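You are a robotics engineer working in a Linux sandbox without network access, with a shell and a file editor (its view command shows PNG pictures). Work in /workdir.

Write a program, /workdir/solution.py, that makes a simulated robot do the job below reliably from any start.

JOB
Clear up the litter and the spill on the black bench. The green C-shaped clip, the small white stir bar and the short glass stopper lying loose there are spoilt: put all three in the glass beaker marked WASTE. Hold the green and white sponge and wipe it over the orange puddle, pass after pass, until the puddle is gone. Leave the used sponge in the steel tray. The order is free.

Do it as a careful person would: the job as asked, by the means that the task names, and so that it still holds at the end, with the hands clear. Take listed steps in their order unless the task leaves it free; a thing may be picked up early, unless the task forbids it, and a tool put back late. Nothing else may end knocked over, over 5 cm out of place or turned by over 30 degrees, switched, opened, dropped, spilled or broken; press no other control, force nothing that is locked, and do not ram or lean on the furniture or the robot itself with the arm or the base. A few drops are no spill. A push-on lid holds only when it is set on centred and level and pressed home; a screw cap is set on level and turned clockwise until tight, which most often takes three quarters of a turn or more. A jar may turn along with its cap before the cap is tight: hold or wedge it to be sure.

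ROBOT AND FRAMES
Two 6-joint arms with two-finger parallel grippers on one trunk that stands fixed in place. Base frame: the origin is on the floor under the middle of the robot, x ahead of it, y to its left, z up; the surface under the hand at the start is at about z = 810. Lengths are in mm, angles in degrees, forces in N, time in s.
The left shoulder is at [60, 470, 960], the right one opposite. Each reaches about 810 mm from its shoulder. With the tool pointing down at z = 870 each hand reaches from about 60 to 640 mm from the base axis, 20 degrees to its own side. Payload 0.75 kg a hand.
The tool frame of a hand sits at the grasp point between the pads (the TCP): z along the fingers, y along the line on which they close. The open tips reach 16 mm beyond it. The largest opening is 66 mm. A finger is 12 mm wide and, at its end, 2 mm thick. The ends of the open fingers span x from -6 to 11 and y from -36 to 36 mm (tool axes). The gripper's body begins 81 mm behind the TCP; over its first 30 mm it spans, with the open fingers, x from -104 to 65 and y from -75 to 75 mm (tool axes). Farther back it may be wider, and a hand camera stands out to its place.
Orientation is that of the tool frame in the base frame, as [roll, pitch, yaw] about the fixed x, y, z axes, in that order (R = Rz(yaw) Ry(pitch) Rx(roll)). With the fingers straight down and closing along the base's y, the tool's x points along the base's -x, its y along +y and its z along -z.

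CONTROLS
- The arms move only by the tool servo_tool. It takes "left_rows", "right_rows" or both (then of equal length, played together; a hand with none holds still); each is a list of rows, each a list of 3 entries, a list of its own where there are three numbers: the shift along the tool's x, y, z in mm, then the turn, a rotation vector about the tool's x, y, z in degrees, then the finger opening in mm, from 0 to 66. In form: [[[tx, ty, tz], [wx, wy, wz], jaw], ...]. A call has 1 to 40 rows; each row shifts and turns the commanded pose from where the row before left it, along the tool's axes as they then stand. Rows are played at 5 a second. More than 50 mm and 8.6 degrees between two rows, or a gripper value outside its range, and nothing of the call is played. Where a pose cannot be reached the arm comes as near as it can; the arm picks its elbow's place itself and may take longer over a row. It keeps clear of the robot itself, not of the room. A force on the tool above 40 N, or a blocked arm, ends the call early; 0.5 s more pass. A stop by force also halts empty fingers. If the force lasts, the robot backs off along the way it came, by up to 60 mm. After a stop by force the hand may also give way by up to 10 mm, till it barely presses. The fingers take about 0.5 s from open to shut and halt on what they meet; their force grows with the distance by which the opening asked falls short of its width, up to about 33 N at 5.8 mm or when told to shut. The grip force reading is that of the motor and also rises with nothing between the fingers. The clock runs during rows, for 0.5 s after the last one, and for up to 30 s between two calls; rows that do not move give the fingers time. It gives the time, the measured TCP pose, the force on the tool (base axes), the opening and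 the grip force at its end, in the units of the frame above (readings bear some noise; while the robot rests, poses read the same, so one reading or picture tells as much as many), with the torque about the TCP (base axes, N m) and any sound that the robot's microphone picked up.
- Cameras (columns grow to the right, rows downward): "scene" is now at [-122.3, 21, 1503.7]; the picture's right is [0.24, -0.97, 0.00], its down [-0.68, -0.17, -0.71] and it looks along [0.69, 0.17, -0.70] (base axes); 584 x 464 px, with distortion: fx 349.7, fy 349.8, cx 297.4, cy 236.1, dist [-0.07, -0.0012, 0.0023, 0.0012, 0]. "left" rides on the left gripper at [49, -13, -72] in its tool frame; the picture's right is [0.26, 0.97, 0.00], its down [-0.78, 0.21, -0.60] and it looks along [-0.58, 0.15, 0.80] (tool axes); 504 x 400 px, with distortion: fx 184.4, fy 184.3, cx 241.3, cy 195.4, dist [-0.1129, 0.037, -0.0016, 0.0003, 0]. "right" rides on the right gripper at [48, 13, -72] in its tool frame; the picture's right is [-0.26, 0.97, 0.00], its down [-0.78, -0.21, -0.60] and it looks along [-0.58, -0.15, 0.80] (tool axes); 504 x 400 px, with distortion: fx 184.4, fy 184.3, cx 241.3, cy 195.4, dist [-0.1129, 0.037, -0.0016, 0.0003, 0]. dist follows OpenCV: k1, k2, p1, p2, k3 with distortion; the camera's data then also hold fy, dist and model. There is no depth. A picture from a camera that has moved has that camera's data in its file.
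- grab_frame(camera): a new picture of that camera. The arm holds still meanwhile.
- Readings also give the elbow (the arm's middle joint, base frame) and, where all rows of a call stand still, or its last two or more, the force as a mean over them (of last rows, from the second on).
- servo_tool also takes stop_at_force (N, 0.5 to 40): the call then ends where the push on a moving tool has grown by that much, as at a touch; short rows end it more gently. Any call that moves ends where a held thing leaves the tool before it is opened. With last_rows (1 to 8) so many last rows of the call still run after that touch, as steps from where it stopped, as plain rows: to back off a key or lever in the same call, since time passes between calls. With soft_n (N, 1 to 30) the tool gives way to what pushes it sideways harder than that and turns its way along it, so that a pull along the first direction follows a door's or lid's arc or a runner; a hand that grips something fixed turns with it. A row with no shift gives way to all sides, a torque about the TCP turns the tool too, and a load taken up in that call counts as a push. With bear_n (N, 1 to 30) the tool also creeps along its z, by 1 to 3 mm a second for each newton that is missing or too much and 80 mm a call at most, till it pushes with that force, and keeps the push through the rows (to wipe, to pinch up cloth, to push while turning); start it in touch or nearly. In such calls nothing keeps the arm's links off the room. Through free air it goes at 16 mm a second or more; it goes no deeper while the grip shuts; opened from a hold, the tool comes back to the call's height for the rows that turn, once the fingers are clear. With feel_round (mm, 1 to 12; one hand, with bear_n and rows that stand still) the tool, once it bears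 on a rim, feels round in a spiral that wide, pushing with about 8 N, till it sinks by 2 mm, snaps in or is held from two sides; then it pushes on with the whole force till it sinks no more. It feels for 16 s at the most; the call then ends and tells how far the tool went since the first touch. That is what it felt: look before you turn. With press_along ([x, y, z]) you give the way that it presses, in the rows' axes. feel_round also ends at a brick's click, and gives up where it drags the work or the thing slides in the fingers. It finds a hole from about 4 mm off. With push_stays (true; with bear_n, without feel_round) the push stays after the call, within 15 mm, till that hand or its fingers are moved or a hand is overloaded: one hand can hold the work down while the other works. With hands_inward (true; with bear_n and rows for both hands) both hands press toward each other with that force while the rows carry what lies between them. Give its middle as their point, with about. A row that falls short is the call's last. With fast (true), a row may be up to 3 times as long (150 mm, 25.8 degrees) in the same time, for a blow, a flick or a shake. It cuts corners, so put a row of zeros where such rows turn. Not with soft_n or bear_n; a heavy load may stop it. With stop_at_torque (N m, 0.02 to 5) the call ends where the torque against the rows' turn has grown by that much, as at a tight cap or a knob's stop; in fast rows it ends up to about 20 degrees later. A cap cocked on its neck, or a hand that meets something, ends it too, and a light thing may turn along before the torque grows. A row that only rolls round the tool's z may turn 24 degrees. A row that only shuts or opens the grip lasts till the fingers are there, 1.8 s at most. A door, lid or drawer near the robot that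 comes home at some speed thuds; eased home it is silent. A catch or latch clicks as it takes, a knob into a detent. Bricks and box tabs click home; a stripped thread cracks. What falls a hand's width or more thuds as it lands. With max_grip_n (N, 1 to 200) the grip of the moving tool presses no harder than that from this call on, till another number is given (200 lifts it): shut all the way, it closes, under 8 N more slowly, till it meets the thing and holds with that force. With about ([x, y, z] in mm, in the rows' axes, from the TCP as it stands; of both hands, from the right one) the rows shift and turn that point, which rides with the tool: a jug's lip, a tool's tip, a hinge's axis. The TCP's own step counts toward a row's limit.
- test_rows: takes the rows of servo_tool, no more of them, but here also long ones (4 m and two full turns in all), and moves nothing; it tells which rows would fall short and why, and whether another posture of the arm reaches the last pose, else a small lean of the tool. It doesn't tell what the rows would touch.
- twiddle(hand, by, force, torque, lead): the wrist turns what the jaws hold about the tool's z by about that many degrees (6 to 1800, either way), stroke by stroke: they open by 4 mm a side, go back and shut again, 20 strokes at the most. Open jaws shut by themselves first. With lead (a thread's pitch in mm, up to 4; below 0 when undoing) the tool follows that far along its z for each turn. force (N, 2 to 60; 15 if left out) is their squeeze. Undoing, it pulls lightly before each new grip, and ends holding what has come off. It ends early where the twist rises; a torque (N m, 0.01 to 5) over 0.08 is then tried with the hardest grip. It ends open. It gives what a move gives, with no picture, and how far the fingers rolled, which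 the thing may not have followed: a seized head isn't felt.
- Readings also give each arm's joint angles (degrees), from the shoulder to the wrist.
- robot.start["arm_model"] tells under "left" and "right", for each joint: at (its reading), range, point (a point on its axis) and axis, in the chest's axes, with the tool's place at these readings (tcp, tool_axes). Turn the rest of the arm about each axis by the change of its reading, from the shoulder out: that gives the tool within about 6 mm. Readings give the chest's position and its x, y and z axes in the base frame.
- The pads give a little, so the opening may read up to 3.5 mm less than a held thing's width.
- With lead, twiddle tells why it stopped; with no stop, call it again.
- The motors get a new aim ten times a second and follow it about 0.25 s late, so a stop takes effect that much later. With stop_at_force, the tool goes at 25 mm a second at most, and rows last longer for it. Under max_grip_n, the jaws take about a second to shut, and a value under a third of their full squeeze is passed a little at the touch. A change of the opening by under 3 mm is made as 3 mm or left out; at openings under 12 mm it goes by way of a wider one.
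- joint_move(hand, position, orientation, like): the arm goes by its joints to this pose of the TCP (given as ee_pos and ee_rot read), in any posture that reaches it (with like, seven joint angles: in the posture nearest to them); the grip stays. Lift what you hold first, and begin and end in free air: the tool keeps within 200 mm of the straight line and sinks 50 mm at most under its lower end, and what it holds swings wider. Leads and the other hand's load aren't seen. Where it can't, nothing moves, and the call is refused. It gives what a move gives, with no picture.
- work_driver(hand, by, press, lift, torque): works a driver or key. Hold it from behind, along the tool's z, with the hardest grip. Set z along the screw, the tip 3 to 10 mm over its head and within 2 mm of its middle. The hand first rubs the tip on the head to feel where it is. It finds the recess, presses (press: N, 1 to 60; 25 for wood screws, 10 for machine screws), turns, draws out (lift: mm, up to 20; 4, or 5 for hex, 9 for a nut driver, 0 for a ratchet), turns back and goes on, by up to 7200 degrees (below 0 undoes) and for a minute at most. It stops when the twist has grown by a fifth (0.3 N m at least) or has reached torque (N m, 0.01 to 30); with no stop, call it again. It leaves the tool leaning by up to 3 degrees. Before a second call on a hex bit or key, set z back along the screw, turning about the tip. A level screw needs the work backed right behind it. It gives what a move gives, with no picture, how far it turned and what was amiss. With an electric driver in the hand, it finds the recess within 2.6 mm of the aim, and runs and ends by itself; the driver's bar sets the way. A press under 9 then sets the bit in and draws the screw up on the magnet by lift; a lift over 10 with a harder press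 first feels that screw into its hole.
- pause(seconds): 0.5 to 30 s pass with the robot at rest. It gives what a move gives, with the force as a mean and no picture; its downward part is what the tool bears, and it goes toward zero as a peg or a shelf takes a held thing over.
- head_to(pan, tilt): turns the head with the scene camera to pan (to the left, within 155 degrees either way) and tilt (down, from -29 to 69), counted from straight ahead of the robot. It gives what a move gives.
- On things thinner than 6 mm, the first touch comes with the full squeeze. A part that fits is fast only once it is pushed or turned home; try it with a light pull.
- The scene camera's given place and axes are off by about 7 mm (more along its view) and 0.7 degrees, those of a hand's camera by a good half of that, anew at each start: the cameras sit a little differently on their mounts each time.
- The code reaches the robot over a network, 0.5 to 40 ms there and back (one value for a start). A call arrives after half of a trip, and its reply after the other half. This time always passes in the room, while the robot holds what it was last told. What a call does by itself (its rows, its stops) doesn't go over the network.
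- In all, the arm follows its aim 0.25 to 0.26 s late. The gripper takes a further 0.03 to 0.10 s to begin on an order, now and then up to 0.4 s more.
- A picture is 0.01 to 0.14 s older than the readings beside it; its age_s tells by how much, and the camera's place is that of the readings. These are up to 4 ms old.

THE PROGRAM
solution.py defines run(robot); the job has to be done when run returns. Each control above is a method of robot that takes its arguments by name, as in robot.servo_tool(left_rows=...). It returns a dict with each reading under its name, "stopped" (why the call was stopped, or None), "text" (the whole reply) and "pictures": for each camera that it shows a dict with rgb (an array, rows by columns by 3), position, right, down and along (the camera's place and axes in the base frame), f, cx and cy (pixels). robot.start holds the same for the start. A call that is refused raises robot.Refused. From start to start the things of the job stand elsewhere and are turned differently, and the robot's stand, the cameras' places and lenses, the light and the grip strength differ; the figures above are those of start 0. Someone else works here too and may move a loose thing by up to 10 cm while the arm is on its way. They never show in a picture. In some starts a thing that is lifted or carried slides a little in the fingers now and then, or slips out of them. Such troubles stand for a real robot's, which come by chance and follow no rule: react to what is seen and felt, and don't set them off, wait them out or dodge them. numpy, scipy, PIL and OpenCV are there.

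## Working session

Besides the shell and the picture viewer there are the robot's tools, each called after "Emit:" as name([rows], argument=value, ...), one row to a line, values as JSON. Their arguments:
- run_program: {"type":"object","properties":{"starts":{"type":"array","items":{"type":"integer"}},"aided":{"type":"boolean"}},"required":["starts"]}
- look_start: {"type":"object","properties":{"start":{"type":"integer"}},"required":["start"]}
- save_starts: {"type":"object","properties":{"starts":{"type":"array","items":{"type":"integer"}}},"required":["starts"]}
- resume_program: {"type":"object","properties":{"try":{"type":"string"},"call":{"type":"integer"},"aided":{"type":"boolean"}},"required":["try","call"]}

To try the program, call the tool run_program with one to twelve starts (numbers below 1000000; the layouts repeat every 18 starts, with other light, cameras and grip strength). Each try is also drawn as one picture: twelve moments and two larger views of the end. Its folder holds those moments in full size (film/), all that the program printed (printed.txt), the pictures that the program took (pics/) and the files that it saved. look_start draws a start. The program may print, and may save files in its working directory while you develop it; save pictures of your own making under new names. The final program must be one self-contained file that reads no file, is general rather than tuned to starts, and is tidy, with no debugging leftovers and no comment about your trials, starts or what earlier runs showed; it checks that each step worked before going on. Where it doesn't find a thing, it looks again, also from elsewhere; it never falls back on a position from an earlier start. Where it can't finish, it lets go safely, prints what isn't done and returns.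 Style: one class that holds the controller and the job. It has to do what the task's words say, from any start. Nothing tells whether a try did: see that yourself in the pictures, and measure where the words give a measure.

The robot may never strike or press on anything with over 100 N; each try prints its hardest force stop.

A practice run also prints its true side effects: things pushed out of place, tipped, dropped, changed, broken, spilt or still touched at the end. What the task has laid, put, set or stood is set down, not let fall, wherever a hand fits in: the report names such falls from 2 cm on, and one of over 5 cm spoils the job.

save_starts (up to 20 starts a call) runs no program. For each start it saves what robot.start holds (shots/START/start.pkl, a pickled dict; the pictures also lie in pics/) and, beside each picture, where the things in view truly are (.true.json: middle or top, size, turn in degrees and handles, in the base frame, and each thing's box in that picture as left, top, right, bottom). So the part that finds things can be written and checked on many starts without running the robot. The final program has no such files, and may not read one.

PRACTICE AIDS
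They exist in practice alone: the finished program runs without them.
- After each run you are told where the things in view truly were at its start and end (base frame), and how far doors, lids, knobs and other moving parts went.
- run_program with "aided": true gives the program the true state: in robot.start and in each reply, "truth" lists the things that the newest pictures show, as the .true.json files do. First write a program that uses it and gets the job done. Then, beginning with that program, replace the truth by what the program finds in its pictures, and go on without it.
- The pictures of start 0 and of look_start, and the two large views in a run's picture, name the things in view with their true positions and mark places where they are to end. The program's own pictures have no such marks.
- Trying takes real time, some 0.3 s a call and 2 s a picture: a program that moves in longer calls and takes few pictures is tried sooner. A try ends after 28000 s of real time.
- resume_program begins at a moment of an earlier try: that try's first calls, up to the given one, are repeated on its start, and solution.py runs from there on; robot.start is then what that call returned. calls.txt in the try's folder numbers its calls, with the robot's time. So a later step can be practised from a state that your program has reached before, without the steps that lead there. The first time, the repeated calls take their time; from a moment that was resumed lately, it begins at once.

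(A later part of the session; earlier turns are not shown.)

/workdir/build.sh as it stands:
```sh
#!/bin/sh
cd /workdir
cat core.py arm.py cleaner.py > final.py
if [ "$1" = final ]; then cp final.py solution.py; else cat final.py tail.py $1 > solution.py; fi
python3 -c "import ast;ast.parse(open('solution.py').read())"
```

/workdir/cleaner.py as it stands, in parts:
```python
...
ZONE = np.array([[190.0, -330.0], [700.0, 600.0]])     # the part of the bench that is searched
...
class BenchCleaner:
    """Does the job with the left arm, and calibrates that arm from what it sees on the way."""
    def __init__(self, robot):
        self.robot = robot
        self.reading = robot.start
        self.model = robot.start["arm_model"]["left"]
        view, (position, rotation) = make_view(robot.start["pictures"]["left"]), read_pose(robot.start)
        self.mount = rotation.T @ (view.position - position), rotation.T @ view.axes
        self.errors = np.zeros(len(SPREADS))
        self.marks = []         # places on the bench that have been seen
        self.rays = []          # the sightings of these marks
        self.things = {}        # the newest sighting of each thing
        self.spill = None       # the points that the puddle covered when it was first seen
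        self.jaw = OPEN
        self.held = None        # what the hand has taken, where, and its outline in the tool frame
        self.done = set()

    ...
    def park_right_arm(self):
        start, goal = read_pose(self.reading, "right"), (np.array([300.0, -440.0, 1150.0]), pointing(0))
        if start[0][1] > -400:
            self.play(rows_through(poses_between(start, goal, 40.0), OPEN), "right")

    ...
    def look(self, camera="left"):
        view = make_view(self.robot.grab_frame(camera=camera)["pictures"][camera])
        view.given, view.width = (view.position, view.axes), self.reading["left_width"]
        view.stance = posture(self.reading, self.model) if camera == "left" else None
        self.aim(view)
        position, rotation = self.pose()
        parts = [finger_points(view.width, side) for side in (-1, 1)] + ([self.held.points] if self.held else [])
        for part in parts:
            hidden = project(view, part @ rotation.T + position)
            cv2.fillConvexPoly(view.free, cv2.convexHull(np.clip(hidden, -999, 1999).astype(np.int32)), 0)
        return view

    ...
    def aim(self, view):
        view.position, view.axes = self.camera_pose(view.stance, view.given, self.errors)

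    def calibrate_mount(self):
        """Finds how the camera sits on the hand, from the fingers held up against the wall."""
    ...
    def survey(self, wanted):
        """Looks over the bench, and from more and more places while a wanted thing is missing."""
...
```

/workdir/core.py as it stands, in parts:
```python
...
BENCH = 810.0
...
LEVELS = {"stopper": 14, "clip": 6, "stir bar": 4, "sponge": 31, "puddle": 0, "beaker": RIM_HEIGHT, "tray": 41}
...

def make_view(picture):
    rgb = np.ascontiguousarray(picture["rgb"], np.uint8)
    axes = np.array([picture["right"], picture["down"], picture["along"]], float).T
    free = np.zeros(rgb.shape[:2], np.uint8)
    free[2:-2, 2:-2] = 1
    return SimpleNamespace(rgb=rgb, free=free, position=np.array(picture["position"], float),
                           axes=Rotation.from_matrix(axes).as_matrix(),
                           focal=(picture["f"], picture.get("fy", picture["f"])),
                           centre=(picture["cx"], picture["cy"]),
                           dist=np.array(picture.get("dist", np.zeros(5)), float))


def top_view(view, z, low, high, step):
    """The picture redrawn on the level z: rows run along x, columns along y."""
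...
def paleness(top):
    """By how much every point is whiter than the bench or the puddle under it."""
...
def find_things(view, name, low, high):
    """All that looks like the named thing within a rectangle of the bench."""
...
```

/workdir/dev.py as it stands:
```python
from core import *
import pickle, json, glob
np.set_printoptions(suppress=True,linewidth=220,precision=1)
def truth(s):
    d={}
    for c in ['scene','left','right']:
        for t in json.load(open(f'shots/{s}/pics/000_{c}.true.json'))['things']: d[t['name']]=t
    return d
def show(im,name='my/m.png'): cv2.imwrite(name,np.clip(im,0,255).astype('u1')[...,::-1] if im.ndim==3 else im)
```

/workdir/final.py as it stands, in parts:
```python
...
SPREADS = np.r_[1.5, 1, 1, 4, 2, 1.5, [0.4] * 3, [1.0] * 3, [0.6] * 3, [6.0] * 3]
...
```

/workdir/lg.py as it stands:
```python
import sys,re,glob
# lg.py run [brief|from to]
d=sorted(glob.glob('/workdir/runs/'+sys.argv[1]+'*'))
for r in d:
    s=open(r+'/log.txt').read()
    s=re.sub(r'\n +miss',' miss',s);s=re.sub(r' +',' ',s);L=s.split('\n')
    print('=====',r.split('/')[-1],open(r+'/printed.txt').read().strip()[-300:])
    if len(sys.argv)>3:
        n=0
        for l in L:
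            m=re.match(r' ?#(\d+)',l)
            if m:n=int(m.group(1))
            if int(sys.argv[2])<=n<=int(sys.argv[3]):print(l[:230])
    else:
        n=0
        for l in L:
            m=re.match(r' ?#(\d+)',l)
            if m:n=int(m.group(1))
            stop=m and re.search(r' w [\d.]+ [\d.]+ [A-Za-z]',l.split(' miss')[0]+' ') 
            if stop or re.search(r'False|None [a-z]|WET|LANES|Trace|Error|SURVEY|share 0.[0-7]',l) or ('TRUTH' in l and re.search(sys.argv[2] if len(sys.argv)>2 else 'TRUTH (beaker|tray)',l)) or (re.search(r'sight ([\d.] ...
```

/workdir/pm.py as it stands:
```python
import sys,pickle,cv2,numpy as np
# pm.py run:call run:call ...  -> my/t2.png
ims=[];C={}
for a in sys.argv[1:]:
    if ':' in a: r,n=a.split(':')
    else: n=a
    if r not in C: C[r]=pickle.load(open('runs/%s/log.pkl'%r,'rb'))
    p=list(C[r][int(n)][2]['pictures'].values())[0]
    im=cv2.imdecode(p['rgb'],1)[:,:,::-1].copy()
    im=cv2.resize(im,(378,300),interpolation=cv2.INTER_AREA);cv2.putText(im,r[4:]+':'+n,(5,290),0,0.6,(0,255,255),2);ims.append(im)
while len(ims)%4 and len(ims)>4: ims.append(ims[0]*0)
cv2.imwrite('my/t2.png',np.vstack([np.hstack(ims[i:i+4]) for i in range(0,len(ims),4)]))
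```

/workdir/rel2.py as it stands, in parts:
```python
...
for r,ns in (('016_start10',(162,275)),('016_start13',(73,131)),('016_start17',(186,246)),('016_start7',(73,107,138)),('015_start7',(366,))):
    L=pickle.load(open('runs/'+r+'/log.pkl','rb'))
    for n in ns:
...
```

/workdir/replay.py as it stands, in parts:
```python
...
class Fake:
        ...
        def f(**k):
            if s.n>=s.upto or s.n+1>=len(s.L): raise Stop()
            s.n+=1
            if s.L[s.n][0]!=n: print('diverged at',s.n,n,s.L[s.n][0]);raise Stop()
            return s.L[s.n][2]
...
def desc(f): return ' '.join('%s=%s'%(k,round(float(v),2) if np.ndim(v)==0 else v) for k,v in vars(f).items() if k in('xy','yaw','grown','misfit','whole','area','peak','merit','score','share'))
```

View /workdir/runs/019_start103/film.png

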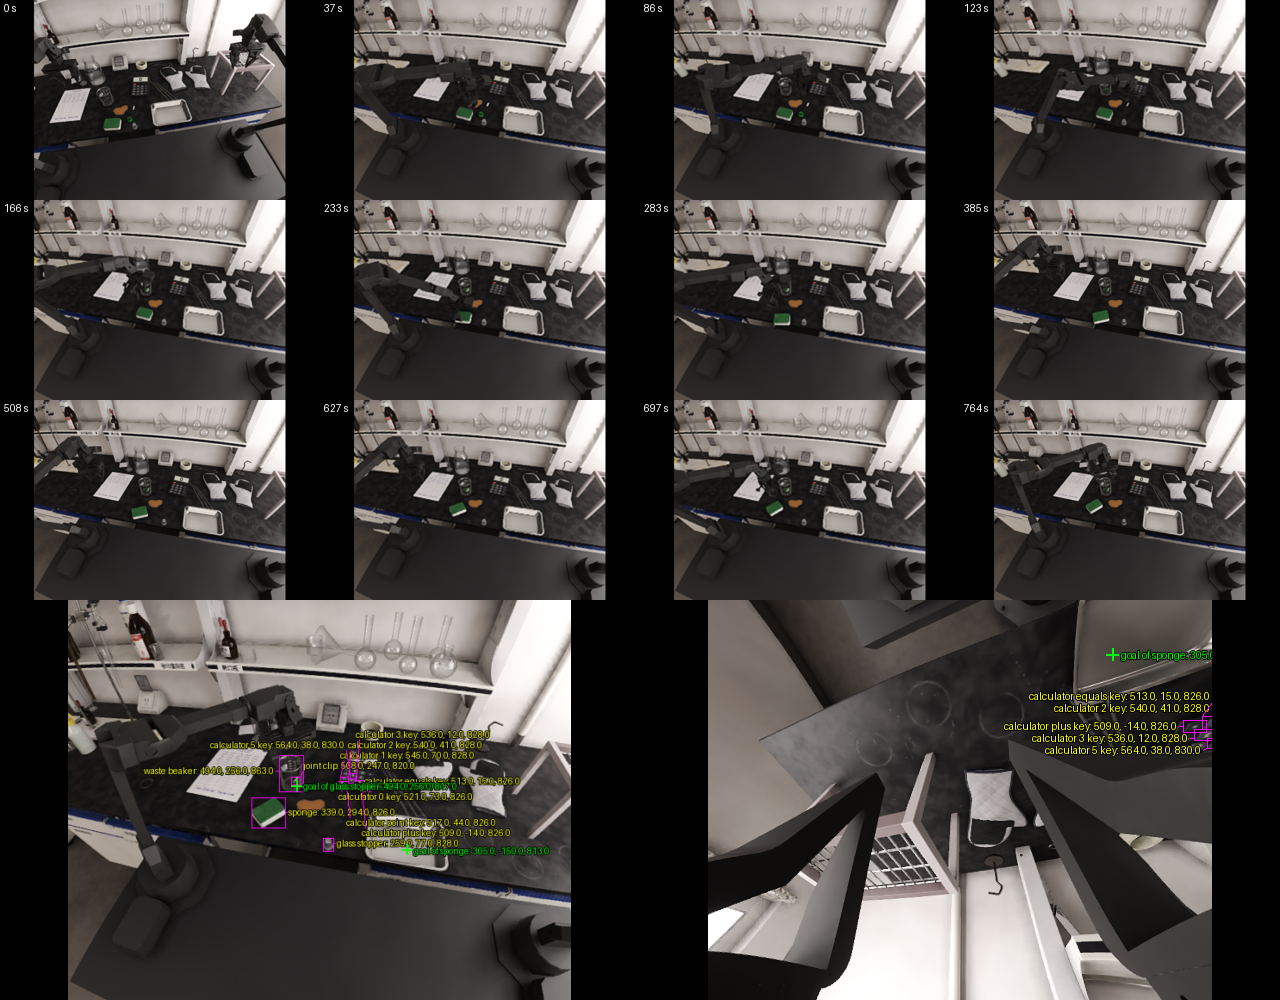

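```bash
cd /workdir && python3 lg.py 019_start103 0 46 | cut -c1-190; python3 lg.py 019_start103 118 132 | cut -c1-190; python3 pm.py 019_start103:8 10 12 14 16 18 20 129
```

```text
===== 019_start103 Not done: the stopper is not known to be in the beaker; the puddle is not wiped up; the sponge is not in the tray
 #1 t1 0 [ 392.7 343.1 1103. ] F [ 3.2 -1.8 2.4] w 65.9 0.0 
> calibrate_mount []
 #2 t4 10 [ 400.1 301. 1063.8] F [ 3.4 -2.4 5.1] w 65.9 0.0 miss [1. 4. 0.9] tip z 245.4 reach 297
 #3 t6 3 [ 399.9 300.9 1063.4] F [ 2.8 -2.5 6. ] w 40.2 0.0 
 #4 pic left
 #5 t8 3 [ 399.7 301.4 1062.6] F [ 1.7 -0.4 -1.3] w 65.9 0.1 
 #6 pic left
 mount [ 45.3 -16.4 -69.8] share 0.90
< calibrate_mount None
 #7 t10 10 [ 302.3 448. 1074.3] F [-10.5 -0.2 -9.9] w 65.9 0.2 miss [ 2. -1.7 0.2] tip z 248.3 reach 397
 #8 pic scene
 #9 t12 8 [ 381.2 223.3 1061.8] F [-13.7 11.2 -9.7] w 65.9 0.1 miss [4.1 0.8 0.1] tip z 235.8 reach 505
 #10 pic left
 #11 t15 8 [ 398.9 179. 1000. ] F [-13.8 12.3 -5.3] w 65.9 0.1 miss [ 2.2 -1. 0.9] tip z 174.0 reach 510
 #12 pic left
 #13 t18 16 [ 404.9 214.6 1011.2] F [ 14.7 -12.6 3.2] w 65.9 0.1 miss [ 7.3 -9.8 1.1] tip z 185.2 reach 499
 #14 pic left
 #15 t26 15 [ 327.4 21.2 1009.9] F [-9.4 17.4 -5.7] w 65.9 0.1 miss [4.9 8.2 0.7] tip z 183.2 reach 569
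 #16 pic left
 #17 t29 9 [299.2 331.4 998.5] F [11.1 -7.3 2.5] w 65.9 0.1 miss [ 9.2 -2.8 1.1] tip z 172.2 reach 364
 #18 pic left
 #19 t32 9 [ 476.2 100. 1004.2] F [-18.9 17. -8.7] w 65.9 0.1 miss [13.4 3.1 0.3] tip z 178.1 reach 557
 #20 pic left
 #21 t34 8 [501.7 371.3 991.3] F [ 4.7 -0.8 -3.6] w 65.9 0.1 miss [ 5.4 -10.2 0.8] tip z 164.8 reach 510
 #22 pic left
 #23 t37 10 [ 254.7 157.9 1003.8] F [-6.3 10. -4.3] w 65.9 0.1 miss [3.7 2.2 1.3] tip z 177.2 reach 446
 #24 pic left
SURVEY ['stopper', 'clip', 'stir bar', 'sponge', 'puddle', 'beaker', 'tray'] views 9 rays 21 errors [-1.4 -0.3 0.3 2.2 -1.2 -0.2 -0. 0.1 0. 0.4 -0.2 0.1 -0.6 0.2 -0.3 -0.5 -4.5 -1.1]
 clip [323.4 109.2] grain 1.5 yaw 96 grown 1.2 misfit 0.28 merit 0.97 whole 1 
 stir bar [414.5 80.4] grain 1.6 yaw 171 grown 0.3 misfit 0.45 merit 0.52 whole 1 
 sponge [300.9 210. ] grain 1.5 yaw 86 grown -0.1 misfit 0.65 merit 0.95 whole 1 
 puddle [411.6 169. ] grain 1.4 yaw 0 grown 0.0 misfit 0.00 merit 1.00 whole 1 
 beaker [500.2 260.2] grain 1.0 yaw 0 grown 0.7 misfit 1.00 merit 0.99 whole 1 
 tray [ 317.8 -152.8] grain 2.8 yaw 91 grown 1.4 misfit 1.11 merit 0.86 whole 1 
> clear_litter ['stopper']
 #25 t49 9 [ 302.3 449.7 1071.9] F [ -0.1 -2.1 -10.3] w 65.9 0.2 miss [ 3.5 -4.7 1.3] tip z 245.3 reach 394
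 #26 pic scene
 #27 t51 8 [ 376.7 224.6 1067.8] F [-13.1 11.4 -9.7] w 65.9 0.1 miss [5.9 7. 0.3] tip z 242.0 reach 507
 #28 pic left
 #29 t53 8 [396.6 177.9 998.1] F [-13.2 13.8 -5.1] w 65.9 0.1 miss [ 1.1 -2.5 1.1] tip z 172.5 reach 510
 #30 pic left
 #31 t57 16 [ 402.5 215.9 1012.1] F [ 15.8 -13.3 4.5] w 65.9 0.0 miss [ 6.6 -8.5 1.2] tip z 186.5 reach 499
 #32 pic left
 #33 t62 15 [ 328.7 21.1 1010.3] F [-13.9 23.8 -10.6] w 65.9 0.0 miss [ 4.5 10.2 0.5] tip z 185.2 reach 569
 #34 pic left
 #35 t65 9 [296. 331.9 997.7] F [10.5 -7.9 5.3] w 65.9 0.0 miss [10. -3.8 0.6] tip z 171.2 reach 362
 #36 pic left
 #37 t67 9 [ 474.9 104.3 1006.5] F [-18.3 18.3 -8.5] w 65.9 0.1 miss [15.6 7.4 0.2] tip z 182.4 reach 555
 #38 t68 2 [474.5 86.7 999.5] F [-19.5 19.6 -9.3] w 65.9 0.1 miss [3. 0.4 0.5] tip z 175.4 reach 563
 #39 pic left
 #40 t71 9 [499.1 369.8 983.8] F [19.6 -5.8 1.2] w 65.9 0.1 miss [ 7.4 -16.6 0.8] tip z 158.4 reach 504
 #41 t72 2 [495.8 378.5 997.3] F [-2.9 -0.3 -8.9] w 65.9 0.0 miss [ 3.9 -3.3 1. ] tip z 171.7 reach 510
 #42 pic left
 #43 t75 10 [ 260.7 160.4 1008.4] F [-6.4 12.8 -5.7] w 65.9 0.1 miss [2.2 7.3 0.8] tip z 182.3 reach 447
 #44 pic left
SURVEY ['stopper', 'beaker'] views 9 rays 41 errors [-1.5 -0.3 0.3 2.3 -1.3 -0.3 -0. 0.2 0. 0.4 -0.2 0.1 -0.6 0.1 -0.3 -0.2 -4.1 -1.5]
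 clip [324.6 108. ] grain 1.6 yaw 95 grown 1.2 misfit 0.38 merit 0.94 whole 1 
 stir bar [414.5 80.1] grain 3.0 yaw 169 grown 1.0 misfit 0.32 merit 0.75 whole 1 
 sponge [301.3 209.7] grain 1.5 yaw 86 grown 0.0 misfit 0.65 merit 0.95 whole 1 
 puddle [412. 168.5] grain 1.4 yaw 0 grown 0.0 misfit 0.00 merit 1.01 whole 1 
 beaker [500.5 259.8] grain 1.0 yaw 0 grown 1.3 misfit 1.00 merit 0.84 whole 1 
 tray [ 318.1 -152.9] grain 2.8 yaw 91 grown 2.0 misfit 1.23 merit 0.83 whole 1 
< clear_litter False
> clear_litter ['clip']
> pick ['clip']
 #45 t86 6 [ 319.6 106.1 1004.2] F [-11.9 16.4 -7.8] w 44.1 0.1 miss [0.8 3.8 0.6] tip z 178.8 reach 511
 #46 t87 3 [320.9 104.1 951.9] F [ 2.1 -3.2 6.1] w 44.1 0.1 miss [1.9 4.6 0.6] tip z 126.6 reach 489
===== 019_start103 Not done: the stopper is not known to be in the beaker; the puddle is not wiped up; the sponge is not in the tray
 #118 t173 3 [322.6 211.3 863.7] F [14.2 -8.7 -3.5] w 65.9 0.1 miss [ 2. -6.4 1.6] tip z 41.0 reach 419
 #119 t174 4 [316. 211.7 867.2] F [15.7 -8. -3.6] w 65.9 0.1 miss [ 0.4 -0.5 0.4] tip z 44.1 reach 404
 #120 t175 3 [311.5 213.3 864.5] F [13.9 -7.9 -3.4] w 65.9 0.1 miss [ 1.3 -0.6 0.5] tip z 41.1 reach 393
 #121 t176 3 [305.9 212.1 862.5] F [14. -8.8 -4.1] w 65.9 0.1 miss [0.9 0.8 0.6] tip z 38.9 reach 378
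 #122 t178 4 [303.6 213.6 857.7] F [13.9 -7.7 -4.4] w 65.9 0.0 miss [ 2.2 -0.3 0.3] tip z 33.9 reach 368
 #123 t179 4 [295.2 213. 855.9] F [11.8 -7.8 -4.5] w 65.9 0.0 miss [1.2 1.5 0.2] tip z 31.9 reach 353
 #124 t180 4 [292.2 212.7 850.2] F [12.9 -8.4 -3.7] w 65.9 0.1 miss [ 1. -0.6 0.3] tip z 26.0 reach 341
 #125 t182 4 [286.3 213.7 847.2] F [12.1 -8.3 -4.3] w 65.9 0.0 miss [0.6 0.2 0.1] tip z 22.9 reach 326
 #126 t183 2 [286.1 213.9 845.6] F [ 7.4 -6.1 0.3] w 65.9 0.2 miss [0.3 3.3 0.6] tip z 21.3 reach 324
 #127 t184 2 [287.5 212.6 843.7] F [ 2.8 -2.2 8.4] w 65.9 0.1 miss [2.2 7.5 1.1] tip z 19.5 reach 321
 #128 t185 2 [287.7 212.2 833.4] F [ 3.1 -2.8 8. ] w 65.9 0.0 miss [ 0.5 -0.9 0.2] tip z 9.1 reach 319
 #129 pic left
 DENTS [inf inf]
> withdraw [0.0]
 #130 t186 5 [283.4 216.2 876.5] F [ -1.5 1.8 -10.8] w 65.9 0.2 miss [ 6.8 -12.7 2.1] tip z 52.3 reach 332
 #131 pic left
 FLAT True [(np.float64(-1.3), 0.7)]
< withdraw None
< straddle False
 #132 t188 5 [282.9 216.6 955. ] F [ -1.4 0.3 -10.7] w 65.9 0.0 miss [ 2.1 -1.2 0.9] tip z 131.1 reach 365
```

View /workdir/my/t2.png

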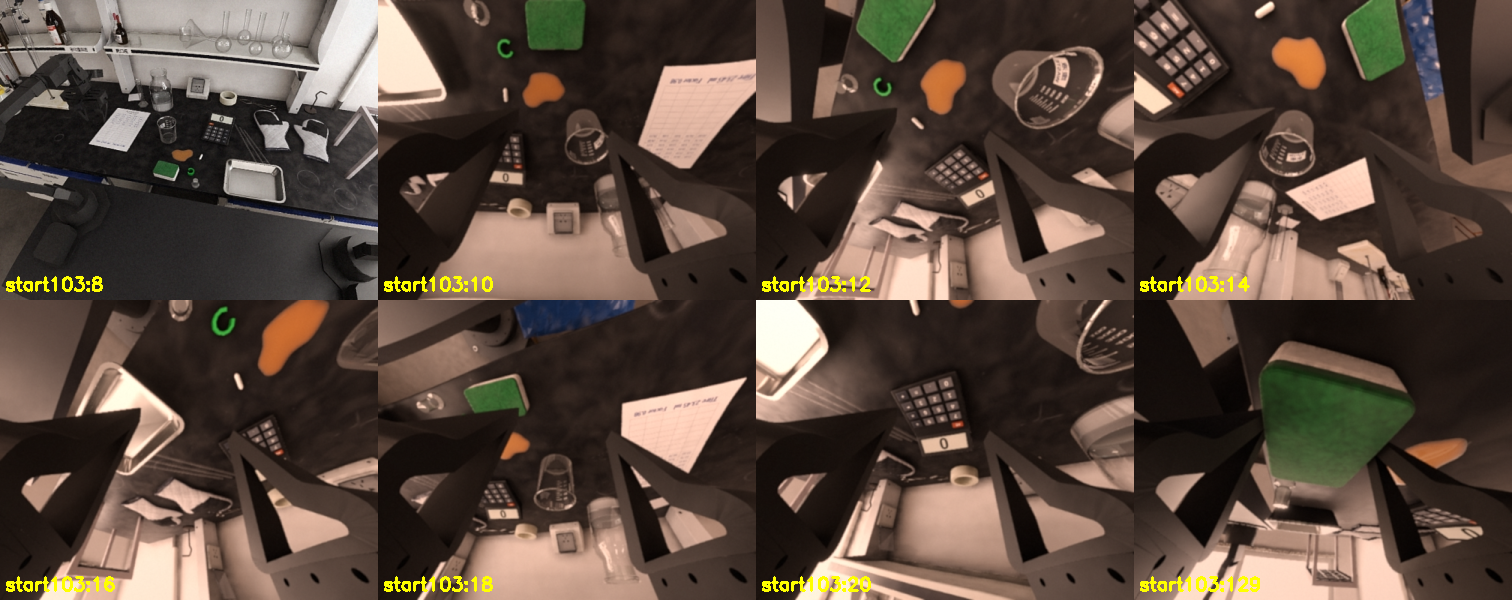

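Emit:
save_starts(starts=[2000,2001,2002,2003,2004,2005,2006,2007,2008,2009,2010,2011,2012,2013,2014,2015,2016,2017,2018,2019])

```text
shots/2000: start.pkl, pics/000_scene.true.json, pics/000_right.true.json, pics/000_left.true.json
shots/2001: start.pkl, pics/000_scene.true.json, pics/000_right.true.json, pics/000_left.true.json
shots/2002: start.pkl, pics/000_scene.true.json, pics/000_right.true.json, pics/000_left.true.json
shots/2003: start.pkl, pics/000_scene.true.json, pics/000_right.true.json, pics/000_left.true.json
shots/2004: start.pkl, pics/000_scene.true.json, pics/000_right.true.json, pics/000_left.true.json
shots/2005: start.pkl, pics/000_scene.true.json, pics/000_right.true.json, pics/000_left.true.json
shots/2006: start.pkl, pics/000_scene.true.json, pics/000_right.true.json, pics/000_left.true.json
shots/2007: start.pkl, pics/000_scene.true.json, pics/000_right.true.json, pics/000_left.true.json
shots/2008: start.pkl, pics/000_scene.true.json, pics/000_right.true.json, pics/000_left.true.json
shots/2009: start.pkl, pics/000_scene.true.json, pics/000_right.true.json, pics/000_left.true.json
shots/2010: start.pkl, pics/000_scene.true.json, pics/000_right.true.json, pics/000_left.true.json
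shots/2011: start.pkl, pics/000_scene.true.json, pics/000_right.true.json, pics/000_left.true.json
shots/2012: start.pkl, pics/000_scene.true.json, pics/000_right.true.json, pics/000_left.true.json
shots/2013: start.pkl, pics/000_scene.true.json, pics/000_right.true.json, pics/000_left.true.json
shots/2014: start.pkl, pics/000_scene.true.json, pics/000_right.true.json, pics/000_left.true.json
shots/2015: start.pkl, pics/000_scene.true.json, pics/000_right.true.json, pics/000_left.true.json
shots/2016: start.pkl, pics/000_scene.true.json, pics/000_right.true.json, pics/000_left.true.json
shots/2017: start.pkl, pics/000_scene.true.json, pics/000_right.true.json, pics/000_left.true.json
shots/2018: start.pkl, pics/000_scene.true.json, pics/000_right.true.json, pics/000_left.true.json
shots/2019: start.pkl, pics/000_scene.true.json, pics/000_right.true.json, pics/000_left.true.json
```

Emit:
save_starts(starts=[2020,2021,2022,2023,2024,2025,2026,2027,2028,2029,2030,2031,2032,2033,2034,2035,2036,2037,2038,2039])

```text
shots/2020: start.pkl, pics/000_scene.true.json, pics/000_right.true.json, pics/000_left.true.json
shots/2021: start.pkl, pics/000_scene.true.json, pics/000_right.true.json, pics/000_left.true.json
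shots/2022: start.pkl, pics/000_scene.true.json, pics/000_right.true.json, pics/000_left.true.json
shots/2023: start.pkl, pics/000_scene.true.json, pics/000_right.true.json, pics/000_left.true.json
shots/2024: start.pkl, pics/000_scene.true.json, pics/000_right.true.json, pics/000_left.true.json
shots/2025: start.pkl, pics/000_scene.true.json, pics/000_right.true.json, pics/000_left.true.json
shots/2026: start.pkl, pics/000_scene.true.json, pics/000_right.true.json, pics/000_left.true.json
shots/2027: start.pkl, pics/000_scene.true.json, pics/000_right.true.json, pics/000_left.true.json
shots/2028: start.pkl, pics/000_scene.true.json, pics/000_right.true.json, pics/000_left.true.json
shots/2029: start.pkl, pics/000_scene.true.json, pics/000_right.true.json, pics/000_left.true.json
shots/2030: start.pkl, pics/000_scene.true.json, pics/000_right.true.json, pics/000_left.true.json
shots/2031: start.pkl, pics/000_scene.true.json, pics/000_right.true.json, pics/000_left.true.json
shots/2032: start.pkl, pics/000_scene.true.json, pics/000_right.true.json, pics/000_left.true.json
shots/2033: start.pkl, pics/000_scene.true.json, pics/000_right.true.json, pics/000_left.true.json
shots/2034: start.pkl, pics/000_scene.true.json, pics/000_right.true.json, pics/000_left.true.json
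shots/2035: start.pkl, pics/000_scene.true.json, pics/000_right.true.json, pics/000_left.true.json
shots/2036: start.pkl, pics/000_scene.true.json, pics/000_right.true.json, pics/000_left.true.json
shots/2037: start.pkl, pics/000_scene.true.json, pics/000_right.true.json, pics/000_left.true.json
shots/2038: start.pkl, pics/000_scene.true.json, pics/000_right.true.json, pics/000_left.true.json
shots/2039: start.pkl, pics/000_scene.true.json, pics/000_right.true.json, pics/000_left.true.json
```

Emit:
save_starts(starts=[2040,2041,2042,2043,2044,2045,2046,2047,2048,2049,2050,2051,2052,2053,2054,2055,2056,2057,2058,2059])

```text
shots/2040: start.pkl, pics/000_scene.true.json, pics/000_right.true.json, pics/000_left.true.json
shots/2041: start.pkl, pics/000_scene.true.json, pics/000_right.true.json, pics/000_left.true.json
shots/2042: start.pkl, pics/000_scene.true.json, pics/000_right.true.json, pics/000_left.true.json
shots/2043: start.pkl, pics/000_scene.true.json, pics/000_right.true.json, pics/000_left.true.json
shots/2044: start.pkl, pics/000_scene.true.json, pics/000_right.true.json, pics/000_left.true.json
shots/2045: start.pkl, pics/000_scene.true.json, pics/000_right.true.json, pics/000_left.true.json
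shots/2046: start.pkl, pics/000_scene.true.json, pics/000_right.true.json, pics/000_left.true.json
shots/2047: start.pkl, pics/000_scene.true.json, pics/000_right.true.json, pics/000_left.true.json
shots/2048: start.pkl, pics/000_scene.true.json, pics/000_right.true.json, pics/000_left.true.json
shots/2049: start.pkl, pics/000_scene.true.json, pics/000_right.true.json, pics/000_left.true.json
shots/2050: start.pkl, pics/000_scene.true.json, pics/000_right.true.json, pics/000_left.true.json
shots/2051: start.pkl, pics/000_scene.true.json, pics/000_right.true.json, pics/000_left.true.json
shots/2052: start.pkl, pics/000_scene.true.json, pics/000_right.true.json, pics/000_left.true.json
shots/2053: start.pkl, pics/000_scene.true.json, pics/000_right.true.json, pics/000_left.true.json
shots/2054: start.pkl, pics/000_scene.true.json, pics/000_right.true.json, pics/000_left.true.json
shots/2055: start.pkl, pics/000_scene.true.json, pics/000_right.true.json, pics/000_left.true.json
shots/2056: start.pkl, pics/000_scene.true.json, pics/000_right.true.json, pics/000_left.true.json
shots/2057: start.pkl, pics/000_scene.true.json, pics/000_right.true.json, pics/000_left.true.json
shots/2058: start.pkl, pics/000_scene.true.json, pics/000_right.true.json, pics/000_left.true.json
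shots/2059: start.pkl, pics/000_scene.true.json, pics/000_right.true.json, pics/000_left.true.json
```

```bash
cd /workdir && cat > camstat.py <<'EOF'
from dev import *
import os
S=sorted(int(d) for d in os.listdir('shots') if d.isdigit())
rows={c:[] for c in ('scene','left','right')}
for s in S:
    st=pickle.load(open(f'shots/{s}/start.pkl','rb'))
    for c in rows:
        im=np.asarray(st['pictures'][c]['rgb']).astype('f4'); b=cv2.GaussianBlur(im,(0,0),2); g=b[...,1]
        out=[s]
        for lo,hi in ((15,50),(50,120),(120,200)):
            m=(g>lo)&(g<hi)&(b.max(2)<245)
            out+=[np.median(b[m][:,0]/g[m]),np.median(b[m][:,2]/g[m])] if m.sum()>200 else [np.nan]*2
        gr=im.mean(2); d=np.abs(cv2.Laplacian(gr,-1)); 
        sharp=np.percentile(d,99.5)/np.percentile(np.abs(cv2.Laplacian(cv2.GaussianBlur(gr,(0,0),2),-1)),99.5)
        noise=np.median(np.abs(im-cv2.GaussianBlur(im,(0,0),1.5)))
        rows[c].append(out+[np.percentile(g,25),np.percentile(g,50),np.percentile(g,90),sharp,noise])
np.set_printoptions(precision=2)
for c,r in rows.items():
    r=np.array(r);print(c,'R/G,B/G dark mid bright | p25 p50 p90 sharp noise');print(np.nanpercentile(r[:,1:],[0,5,50,95,100],axis=0))
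    for k,n in ((3,'red'),(4,'blue'),(7,'dark'),(10,'sharp'),(11,'noise')): o=np.argsort(r[:,k]);print('  ',n,r[o[:3],0].astype(int),r[o[-3:],0].astype(int))
pickle.dump(rows,open('my/camstat.pkl','wb'))
EOF
python3 camstat.py
```

```text
scene R/G,B/G dark mid bright | p25 p50 p90 sharp noise
[[  0.91   0.94   0.92   0.94   0.92   0.94  24.19  37.34 150.8    5.69   0.84]
 [  0.98   0.97   0.98   0.96   0.99   0.96  27.04  40.94 160.59   6.06   0.94]
 [  1.04   1.02   1.03   1.01   1.03   0.99  34.52  52.73 181.7    9.32   1.29]
 [  1.11   1.1    1.08   1.08   1.06   1.04  44.49  71.84 206.91  12.93   2.19]
 [  1.15   1.14   1.12   1.11   1.11   1.06  48.91  79.6  242.1   13.16   2.27]]
   red [2031   20   19] [2015   26 2044]
   blue [2054 2018 2044] [2059   20 2031]
   dark [2034 2035 2043] [2020   24 2005]
   sharp [2041 2004    8] [2025    9   22]
   noise [  37 2051 2034] [2017 2000    9]
left R/G,B/G dark mid bright | p25 p50 p90 sharp noise
[[  0.74   0.92   0.77   0.92   0.8    0.91  21.8   31.13 148.67   3.5    0.7 ]
 [  0.99   0.94   0.99   0.94   0.99   0.95  25.5   35.84 161.47   4.     0.75]
 [  1.05   1.01   1.04   1.     1.02   1.    33.71  47.29 185.97   7.6    1.22]
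 [  1.11   1.09   1.09   1.06   1.07   1.04  46.99  67.22 226.7   13.45   1.91]
 [  1.17   1.23   1.15   1.19   1.11   1.15  65.72  84.39 247.98  16.73   2.08]]
   red [  26 2051   22] [  36 2014 2057]
   blue [2007 2049 2014] [  22 2051   26]
   dark [  15 2023 2001] [   8    6 2003]
   sharp [2032 2035 2040] [2036    2 2021]
   noise [2002   15   33] [  26   36 2025]
right R/G,B/G dark mid bright | p25 p50 p90 sharp noise
[[  0.93   0.91   0.94   0.92   0.95   0.94  23.57  43.02 152.78   4.06   0.68]
 [  0.98   0.95   0.99   0.95   0.99   0.96  27.79  51.76 166.73   4.85   0.74]
 [  1.04   1.01   1.04   1.     1.03   0.99  33.8   59.1  194.54   8.58   1.16]
 [  1.13   1.09   1.1    1.07   1.08   1.03  43.84  74.17 225.83  14.27   1.94]
 [  1.15   1.15   1.12   1.1    1.12   1.07  48.82  83.96 251.7   14.9    2.02]]
   red [2006 2030    8] [2042   29 2045]
   blue [2018    2 2013] [  25 2028 2006]
   dark [  12   33 2013] [  27 2004   29]
   sharp [2010   15 2059] [2045 2040    9]
   noise [23 37 15] [2045 2029 2028]
```

```bash
cd /workdir && cat > m1.py <<'EOF'
from dev import *
ims=[]
for s in (26,2051,22,2057,2014,8,2032,15):
    st=pickle.load(open(f'shots/{s}/start.pkl','rb'));im=cv2.resize(np.asarray(st['pictures']['left']['rgb']),(378,300),interpolation=cv2.INTER_AREA)
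    cv2.putText(im,str(s),(5,290),0,0.6,(255,255,0),2);ims.append(im)
show(np.vstack([np.hstack(ims[:4]),np.hstack(ims[4:])]))
import glob
for r in sorted(glob.glob('runs/019*')):
    L=pickle.load(open(r+'/log.pkl','rb'));o=[]
    for c in L[:40]:
        p=c[2].get('pictures',{}).get('left')
        if p is None: continue
        b=cv2.GaussianBlur(cv2.imdecode(p['rgb'],1).astype('f4'),(0,0),2);g=b[...,1];m=(g>15)&(b.max(2)<235)
        o.append([np.median(b[m][:,0]/g[m]),np.median(b[m][:,2]/g[m])])
    o=np.array(o);print(r[-8:],(o[:,0]*100).round()[:12],(o[:,1]*100).round()[:12])
EOF
python3 m1.py
```

```text
start100 [106. 104. 104. 105. 105. 105. 105. 105. 105. 105. 105.] [98. 98. 98. 99. 99. 99. 99. 99. 98. 98. 98.]
start101 [105. 104. 104. 106. 106. 105. 106. 106. 106. 105. 105.] [100. 100. 100. 100. 100. 101. 100. 100. 100. 100. 100.]
start102 [104. 103. 103. 104. 104. 104. 104. 104. 104. 104. 104.] [105. 103. 103. 105. 105. 105. 105. 105. 105. 105. 105.]
start103 [134. 131. 128. 133. 132. 134. 133. 134. 132. 135. 131. 134.] [85. 84. 85. 84. 85. 85. 85. 85. 85. 84. 85. 84.]
start104 [104. 103. 103. 104. 104. 104. 104. 104. 104. 104. 104.] [101. 101. 101. 101. 101. 102. 101. 100. 102. 102. 102.]
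start105 [98. 98. 97. 97. 97. 97. 97. 97. 97. 97. 97. 97.] [103. 102. 102. 103. 104. 104. 105. 104. 104. 103. 104. 104.]
start106 [102. 102. 102. 102. 102. 102. 102. 102. 102. 102. 102.] [103. 102. 102. 103. 104. 104. 105. 104. 104. 103. 103.]
start107 [104. 103. 103. 104. 105. 104. 104. 105. 103. 103. 103. 104.] [95. 96. 96. 96. 97. 97. 97. 96. 98. 97. 98. 98.]
start108 [108. 107. 107. 108. 108. 107. 109. 109. 109. 108. 108.] [100.  99.  99. 100. 101. 101. 101. 100. 100. 100. 100.]
```

View /workdir/my/m.png

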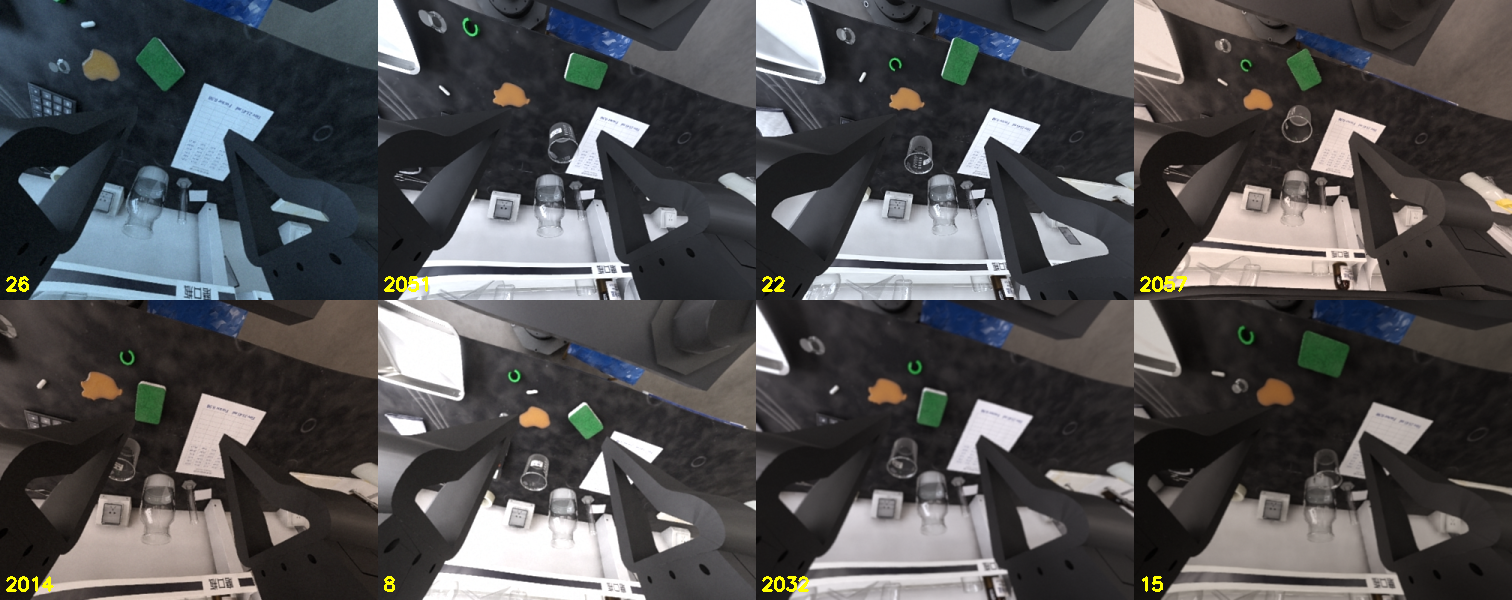

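```bash
cd /workdir && python3 - <<'EOF'
s=open('core.py').read()
s=s.replace('''def make_view(picture):
    rgb = np.ascontiguousarray(picture["rgb"], np.uint8)
''','''def white_balance(picture):
    """The gains that take a camera's colour cast out of a picture that is mostly grey."""
    pixels = cv2.GaussianBlur(np.asarray(picture["rgb"], np.float32), (0, 0), 2).reshape(-1, 3)
    pixels = pixels[(pixels.min(1) > 12) & (pixels.max(1) < 235)]
    return np.median(pixels.mean(1, keepdims=True) / pixels, axis=0)


def make_view(picture, gains=1.0):
    rgb = np.clip(np.asarray(picture["rgb"]) * gains + 0.5, 0, 255).astype(np.uint8)
''')
open('core.py','w').write(s)
s=open('cleaner.py').read()
s=s.replace('''        self.errors = np.zeros(len(SPREADS))
''','''        self.gains = {camera: white_balance(picture) for camera, picture in robot.start["pictures"].items()}
        self.errors = np.zeros(len(SPREADS))
''',1)
s=s.replace('''["pictures"][camera])
''','''["pictures"][camera], self.gains[camera])
''',1)
open('cleaner.py','w').write(s)
EOF
./build.sh && cat > t_stop.py <<'EOF'
from replay import *
run,name=sys.argv[1],sys.argv[2]; xy=np.array([float(sys.argv[3]),float(sys.argv[4])]); upto=int(sys.argv[5])
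r=Fake(run,upto);c=BenchCleaner(r);views={}
def work(self):
    self.park_right_arm(); self.reading = self.robot.head_to(pan=12, tilt=50)
    self.calibrate_mount(); g=self.look
    def look(*a):
        v=g(*a);views[r.n]=v;return v
    self.look=look
    self.survey(list(LEVELS))
    while r.n<upto and r.n+1<len(r.L):
        if r.L[r.n+1][0]=='grab_frame': self.look(r.L[r.n+1][1]['camera'])
        else: r.n+=1; self.reading=r.L[r.n][2]
try: work(c)
except Stop: pass
print({n:f.xy for n,f in c.things.items()})
ims=[]
for n,v in views.items():
    c.aim(v)
    fs=[f for f in find_things(v,name,*ZONE) if np.linalg.norm(f.xy-xy)<30]
    print(n,[desc(f) for f in fs])
    top=top_view(v,BENCH+LEVELS[name],xy-70,xy+70,0.8);p=paleness(top)
    a=np.clip(top.rgb*2,0,255);b=np.repeat(np.clip(p*4+(p>0)*60,0,255)[...,None],3,2);b[~top.free]=(60,0,0)
    im=np.vstack([a,b]).astype('u1').copy();cv2.putText(im,str(n),(3,15),0,0.5,(255,255,0),1);ims.append(im)
show(np.hstack(ims[:9]))
EOF
python3 t_stop.py 019_start103 stopper 267 78 24
```

```text
{'stopper': array([266.4,  79.2]), 'clip': array([322.5, 110.1]), 'stir bar': array([412.7,  83.2]), 'sponge': array([299.7, 212.4]), 'puddle': array([410.7, 171. ]), 'beaker': array([500. , 260.6]), 'tray': array([ 315.6, -150.1])}
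8 ['xy=[266.5  79.2] yaw=-169.92 grown=2.25 whole=1.0 misfit=0.74 area=1308.16 peak=90.19']
10 ['xy=[268.   78.8] yaw=69.87 grown=0.08 whole=0.0 misfit=0.48 area=856.35 peak=79.04']
12 ['xy=[240.5  91.5] yaw=75.0 grown=-2.73 whole=0.0 misfit=2.38 area=2264.13 peak=101.78', 'xy=[270.8  80.7] yaw=71.7 grown=-2.89 whole=1.0 misfit=2.34 area=576.84 peak=72.96']
14 []
16 ['xy=[268.5  78.3] yaw=48.43 grown=0.95 whole=0.0 misfit=0.38 area=571.24 peak=85.43']
18 []
20 []
22 []
24 ['xy=[268.5  77.5] yaw=114.0 grown=1.07 whole=1.0 misfit=0.52 area=994.88 peak=98.22']
```

View /workdir/my/m.png

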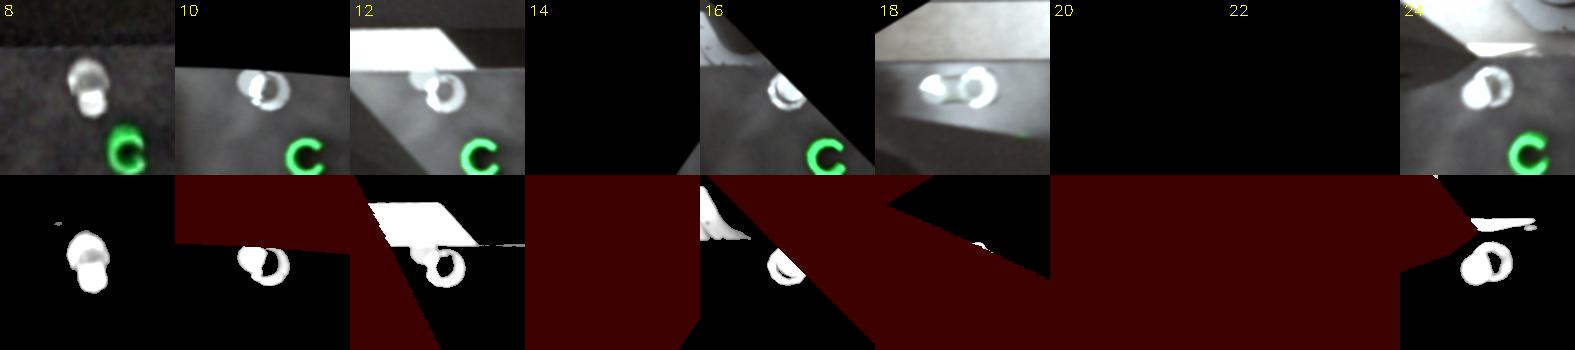

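```bash
cd /workdir && python3 lg.py 011_start15 92 116 | cut -c1-200; grep -l "left the tool" runs/*/log.txt; for f in runs/0{0,10,11,12,19}*/log.txt; do grep -H "left the tool" $f | cut -c1-140; done
```

```text
===== 011_start15 All done.
 #92 t114 2 [379.5 25.9 837.2] F [-0.1 -0.3 4.4] w 27.9 0.1 miss [0.6 3.6 0.3] tip z 9.2 reach 544
 #93 t114 2 [379.7 25.8 832.2] F [ 2.7 -3.2 5.5] w 27.9 0.1 miss [0.7 0. 0.2] tip z 4.2 reach 544
 #94 t115 2 [378.8 26.9 830.3] F [ 2.7 -4.1 5.2] w 27.9 0.2 miss [0.9 0.1 0.2] tip z 2.3 reach 543
 #95 t118 3 [378.8 27.5 828.6] F [-5.2 7.1 4. ] w 6.5 28.7 
 #96 t119 3 [378.8 27.4 828.6] F [-6.4 6.1 4.2] w 6.5 27.9 
< pick True
> drop_in_beaker []
 TRUTH stir bar [376. 23. 814.] -> [375. 26. 867.] tilt 22
 #97 t120 5 [377.9 30.1 882.6] F [ 3. -3.9 -7.5] w 6.5 28.7 miss [ 3.5 -26.1 2.7] tip z 54.4 reach 559
 TRUTH stir bar [375. 26. 867.] -> [376. 23. 988.] tilt 29
 #98 t122 5 [ 377.2 29.9 1002.8] F [ 1.3 -0.2 -8.1] w 6.5 28.1 miss [0.5 1.1 0.8] tip z 176.1 reach 561
 TRUTH stir bar [376. 23. 988.] -> [420. 388. 814.] tilt 109
 TRUTH beaker [592. 349. 863.] -> [ 880. 249. 1167.] tilt 0
 #99 t126 14 [ 588.6 351.3 1017.9] F [ 6.3 -1.2 3.2] w 0.0 0.1 stopped in row 14 (left hand): the held thing left the tool; the commanded pose is now the measured one miss [ 1.3 16.9 1.2] tip z 191.9 
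 TRUTH beaker [ 880. 249. 1167.] -> [592. 349. 863.] tilt 0
 #100 t126 2 [ 590. 350.7 1005.8] F [ 8.5 -1.2 6.5] w 0.0 0.0 miss [0.3 4.9 0.6] tip z 179.9 reach 554
< drop_in_beaker False
> let_go []
 #101 t128 3 [ 590. 350.6 1005.6] F [-3.3 1. 0.4] w 13.9 0.1 
< let_go None
 #102 t130 9 [ 299.6 451.9 1073.5] F [12.1 -2.2 4.8] w 66.0 0.1 miss [ 6. -1.8 1.1] tip z 248.2 reach 401
 #103 pic scene
 #104 t132 8 [ 369.4 223. 1061.6] F [-11.3 10. -8. ] w 66.0 0.1 miss [6.6 0.2 1. ] tip z 235.2 reach 501
 #105 pic left
 #106 t134 8 [ 393.3 183.2 1002.7] F [-11.7 12.4 -3.8] w 66.0 0.0 miss [1.7 0.9 0.6] tip z 175.9 reach 510
 #107 pic left
 #108 t138 16 [ 399. 221.3 1009.9] F [ 13.7 -10.2 2.2] w 66.0 0.1 miss [ 6. -11.9 1.4] tip z 183.1 reach 498
 #109 pic left
 #110 t144 15 [ 326.2 28. 1013.3] F [-12.4 20.4 -7.4] w 66.0 0.1 miss [ 2.2 11.4 1.6] tip z 186.4 reach 565
 #111 pic left
 #112 t147 9 [302.3 341.5 998.3] F [11.2 -6.2 2.1] w 66.0 0.0 miss [ 8. -2.3 1.1] tip z 172.7 reach 372
 #113 pic left
SURVEY ['stir bar', 'beaker'] views 6 rays 41 errors [ 0.6 0.4 -0.4 -1.1 -1.6 -3.2 0. 0.2 0.1 0.8 0.1 -0.1 -0.2 -0. -0.1 2.2 -0.6 -3.7]
 stir bar [428. 386.4] grain 1.7 yaw 158 grown 1.0 misfit 0.33 merit 0.74 whole 1 ERR [ 8. -1.6]
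 sponge [299. 266.5] grain 1.6 yaw 85 grown 0.4 misfit 0.42 merit 0.94 whole 1 ERR [ 6. -0.5]
 puddle [409.7 164.5] grain 1.5 yaw 0 grown 0.0 misfit 0.00 merit 0.97 whole 1 
 beaker [597.8 346.7] grain 2.5 yaw 0 grown -0.2 misfit 0.46 merit 0.11 whole 0 ERR [ 5.8 -2.3]
 tray [ 307.6 -153.5] grain 2.5 yaw 90 grown 1.9 misfit 1.11 merit 0.86 whole 1 ERR [ 2.6 -3.5]
> pick ['stir bar']
 #114 t151 5 [ 418.5 391.2 1004.4] F [-13. 2.5 -5.9] w 29.9 0.1 miss [6.5 2.8 0.3] tip z 177.8 reach 446
 #115 t152 3 [424.7 386.6 949.3] F [1.8 0.8 6.8] w 26.9 0.1 miss [1.6 4.6 0.4] tip z 122.6 reach 424
 #116 pic left
 sight 0.9 stir bar [426.3 386.6] grain 1.2 yaw 159 grown 0.6 misfit 0.26 merit 0.85 whole 1 ERR [ 6.3 -1.4]
runs/011_start15/log.txt
runs/013_start17/log.txt
runs/013_start7/log.txt
runs/017_start13/log.txt
runs/018_start17/log.txt
runs/018_start7/log.txt
runs/019_start103/log.txt
runs/011_start15/log.txt:  #99 t126 14 [ 588.6  351.3 1017.9] F [ 6.3 -1.2  3.2] w 0.0 0.1 stopped in row 14 (left hand): the held thing lef
runs/019_start103/log.txt:  #574 t692 9 [330.9 280.2 875.3] F [-2.3  1.1 -1.5] w 28.5 4.4 stopped in row 2 (left hand): the held thing left 
```

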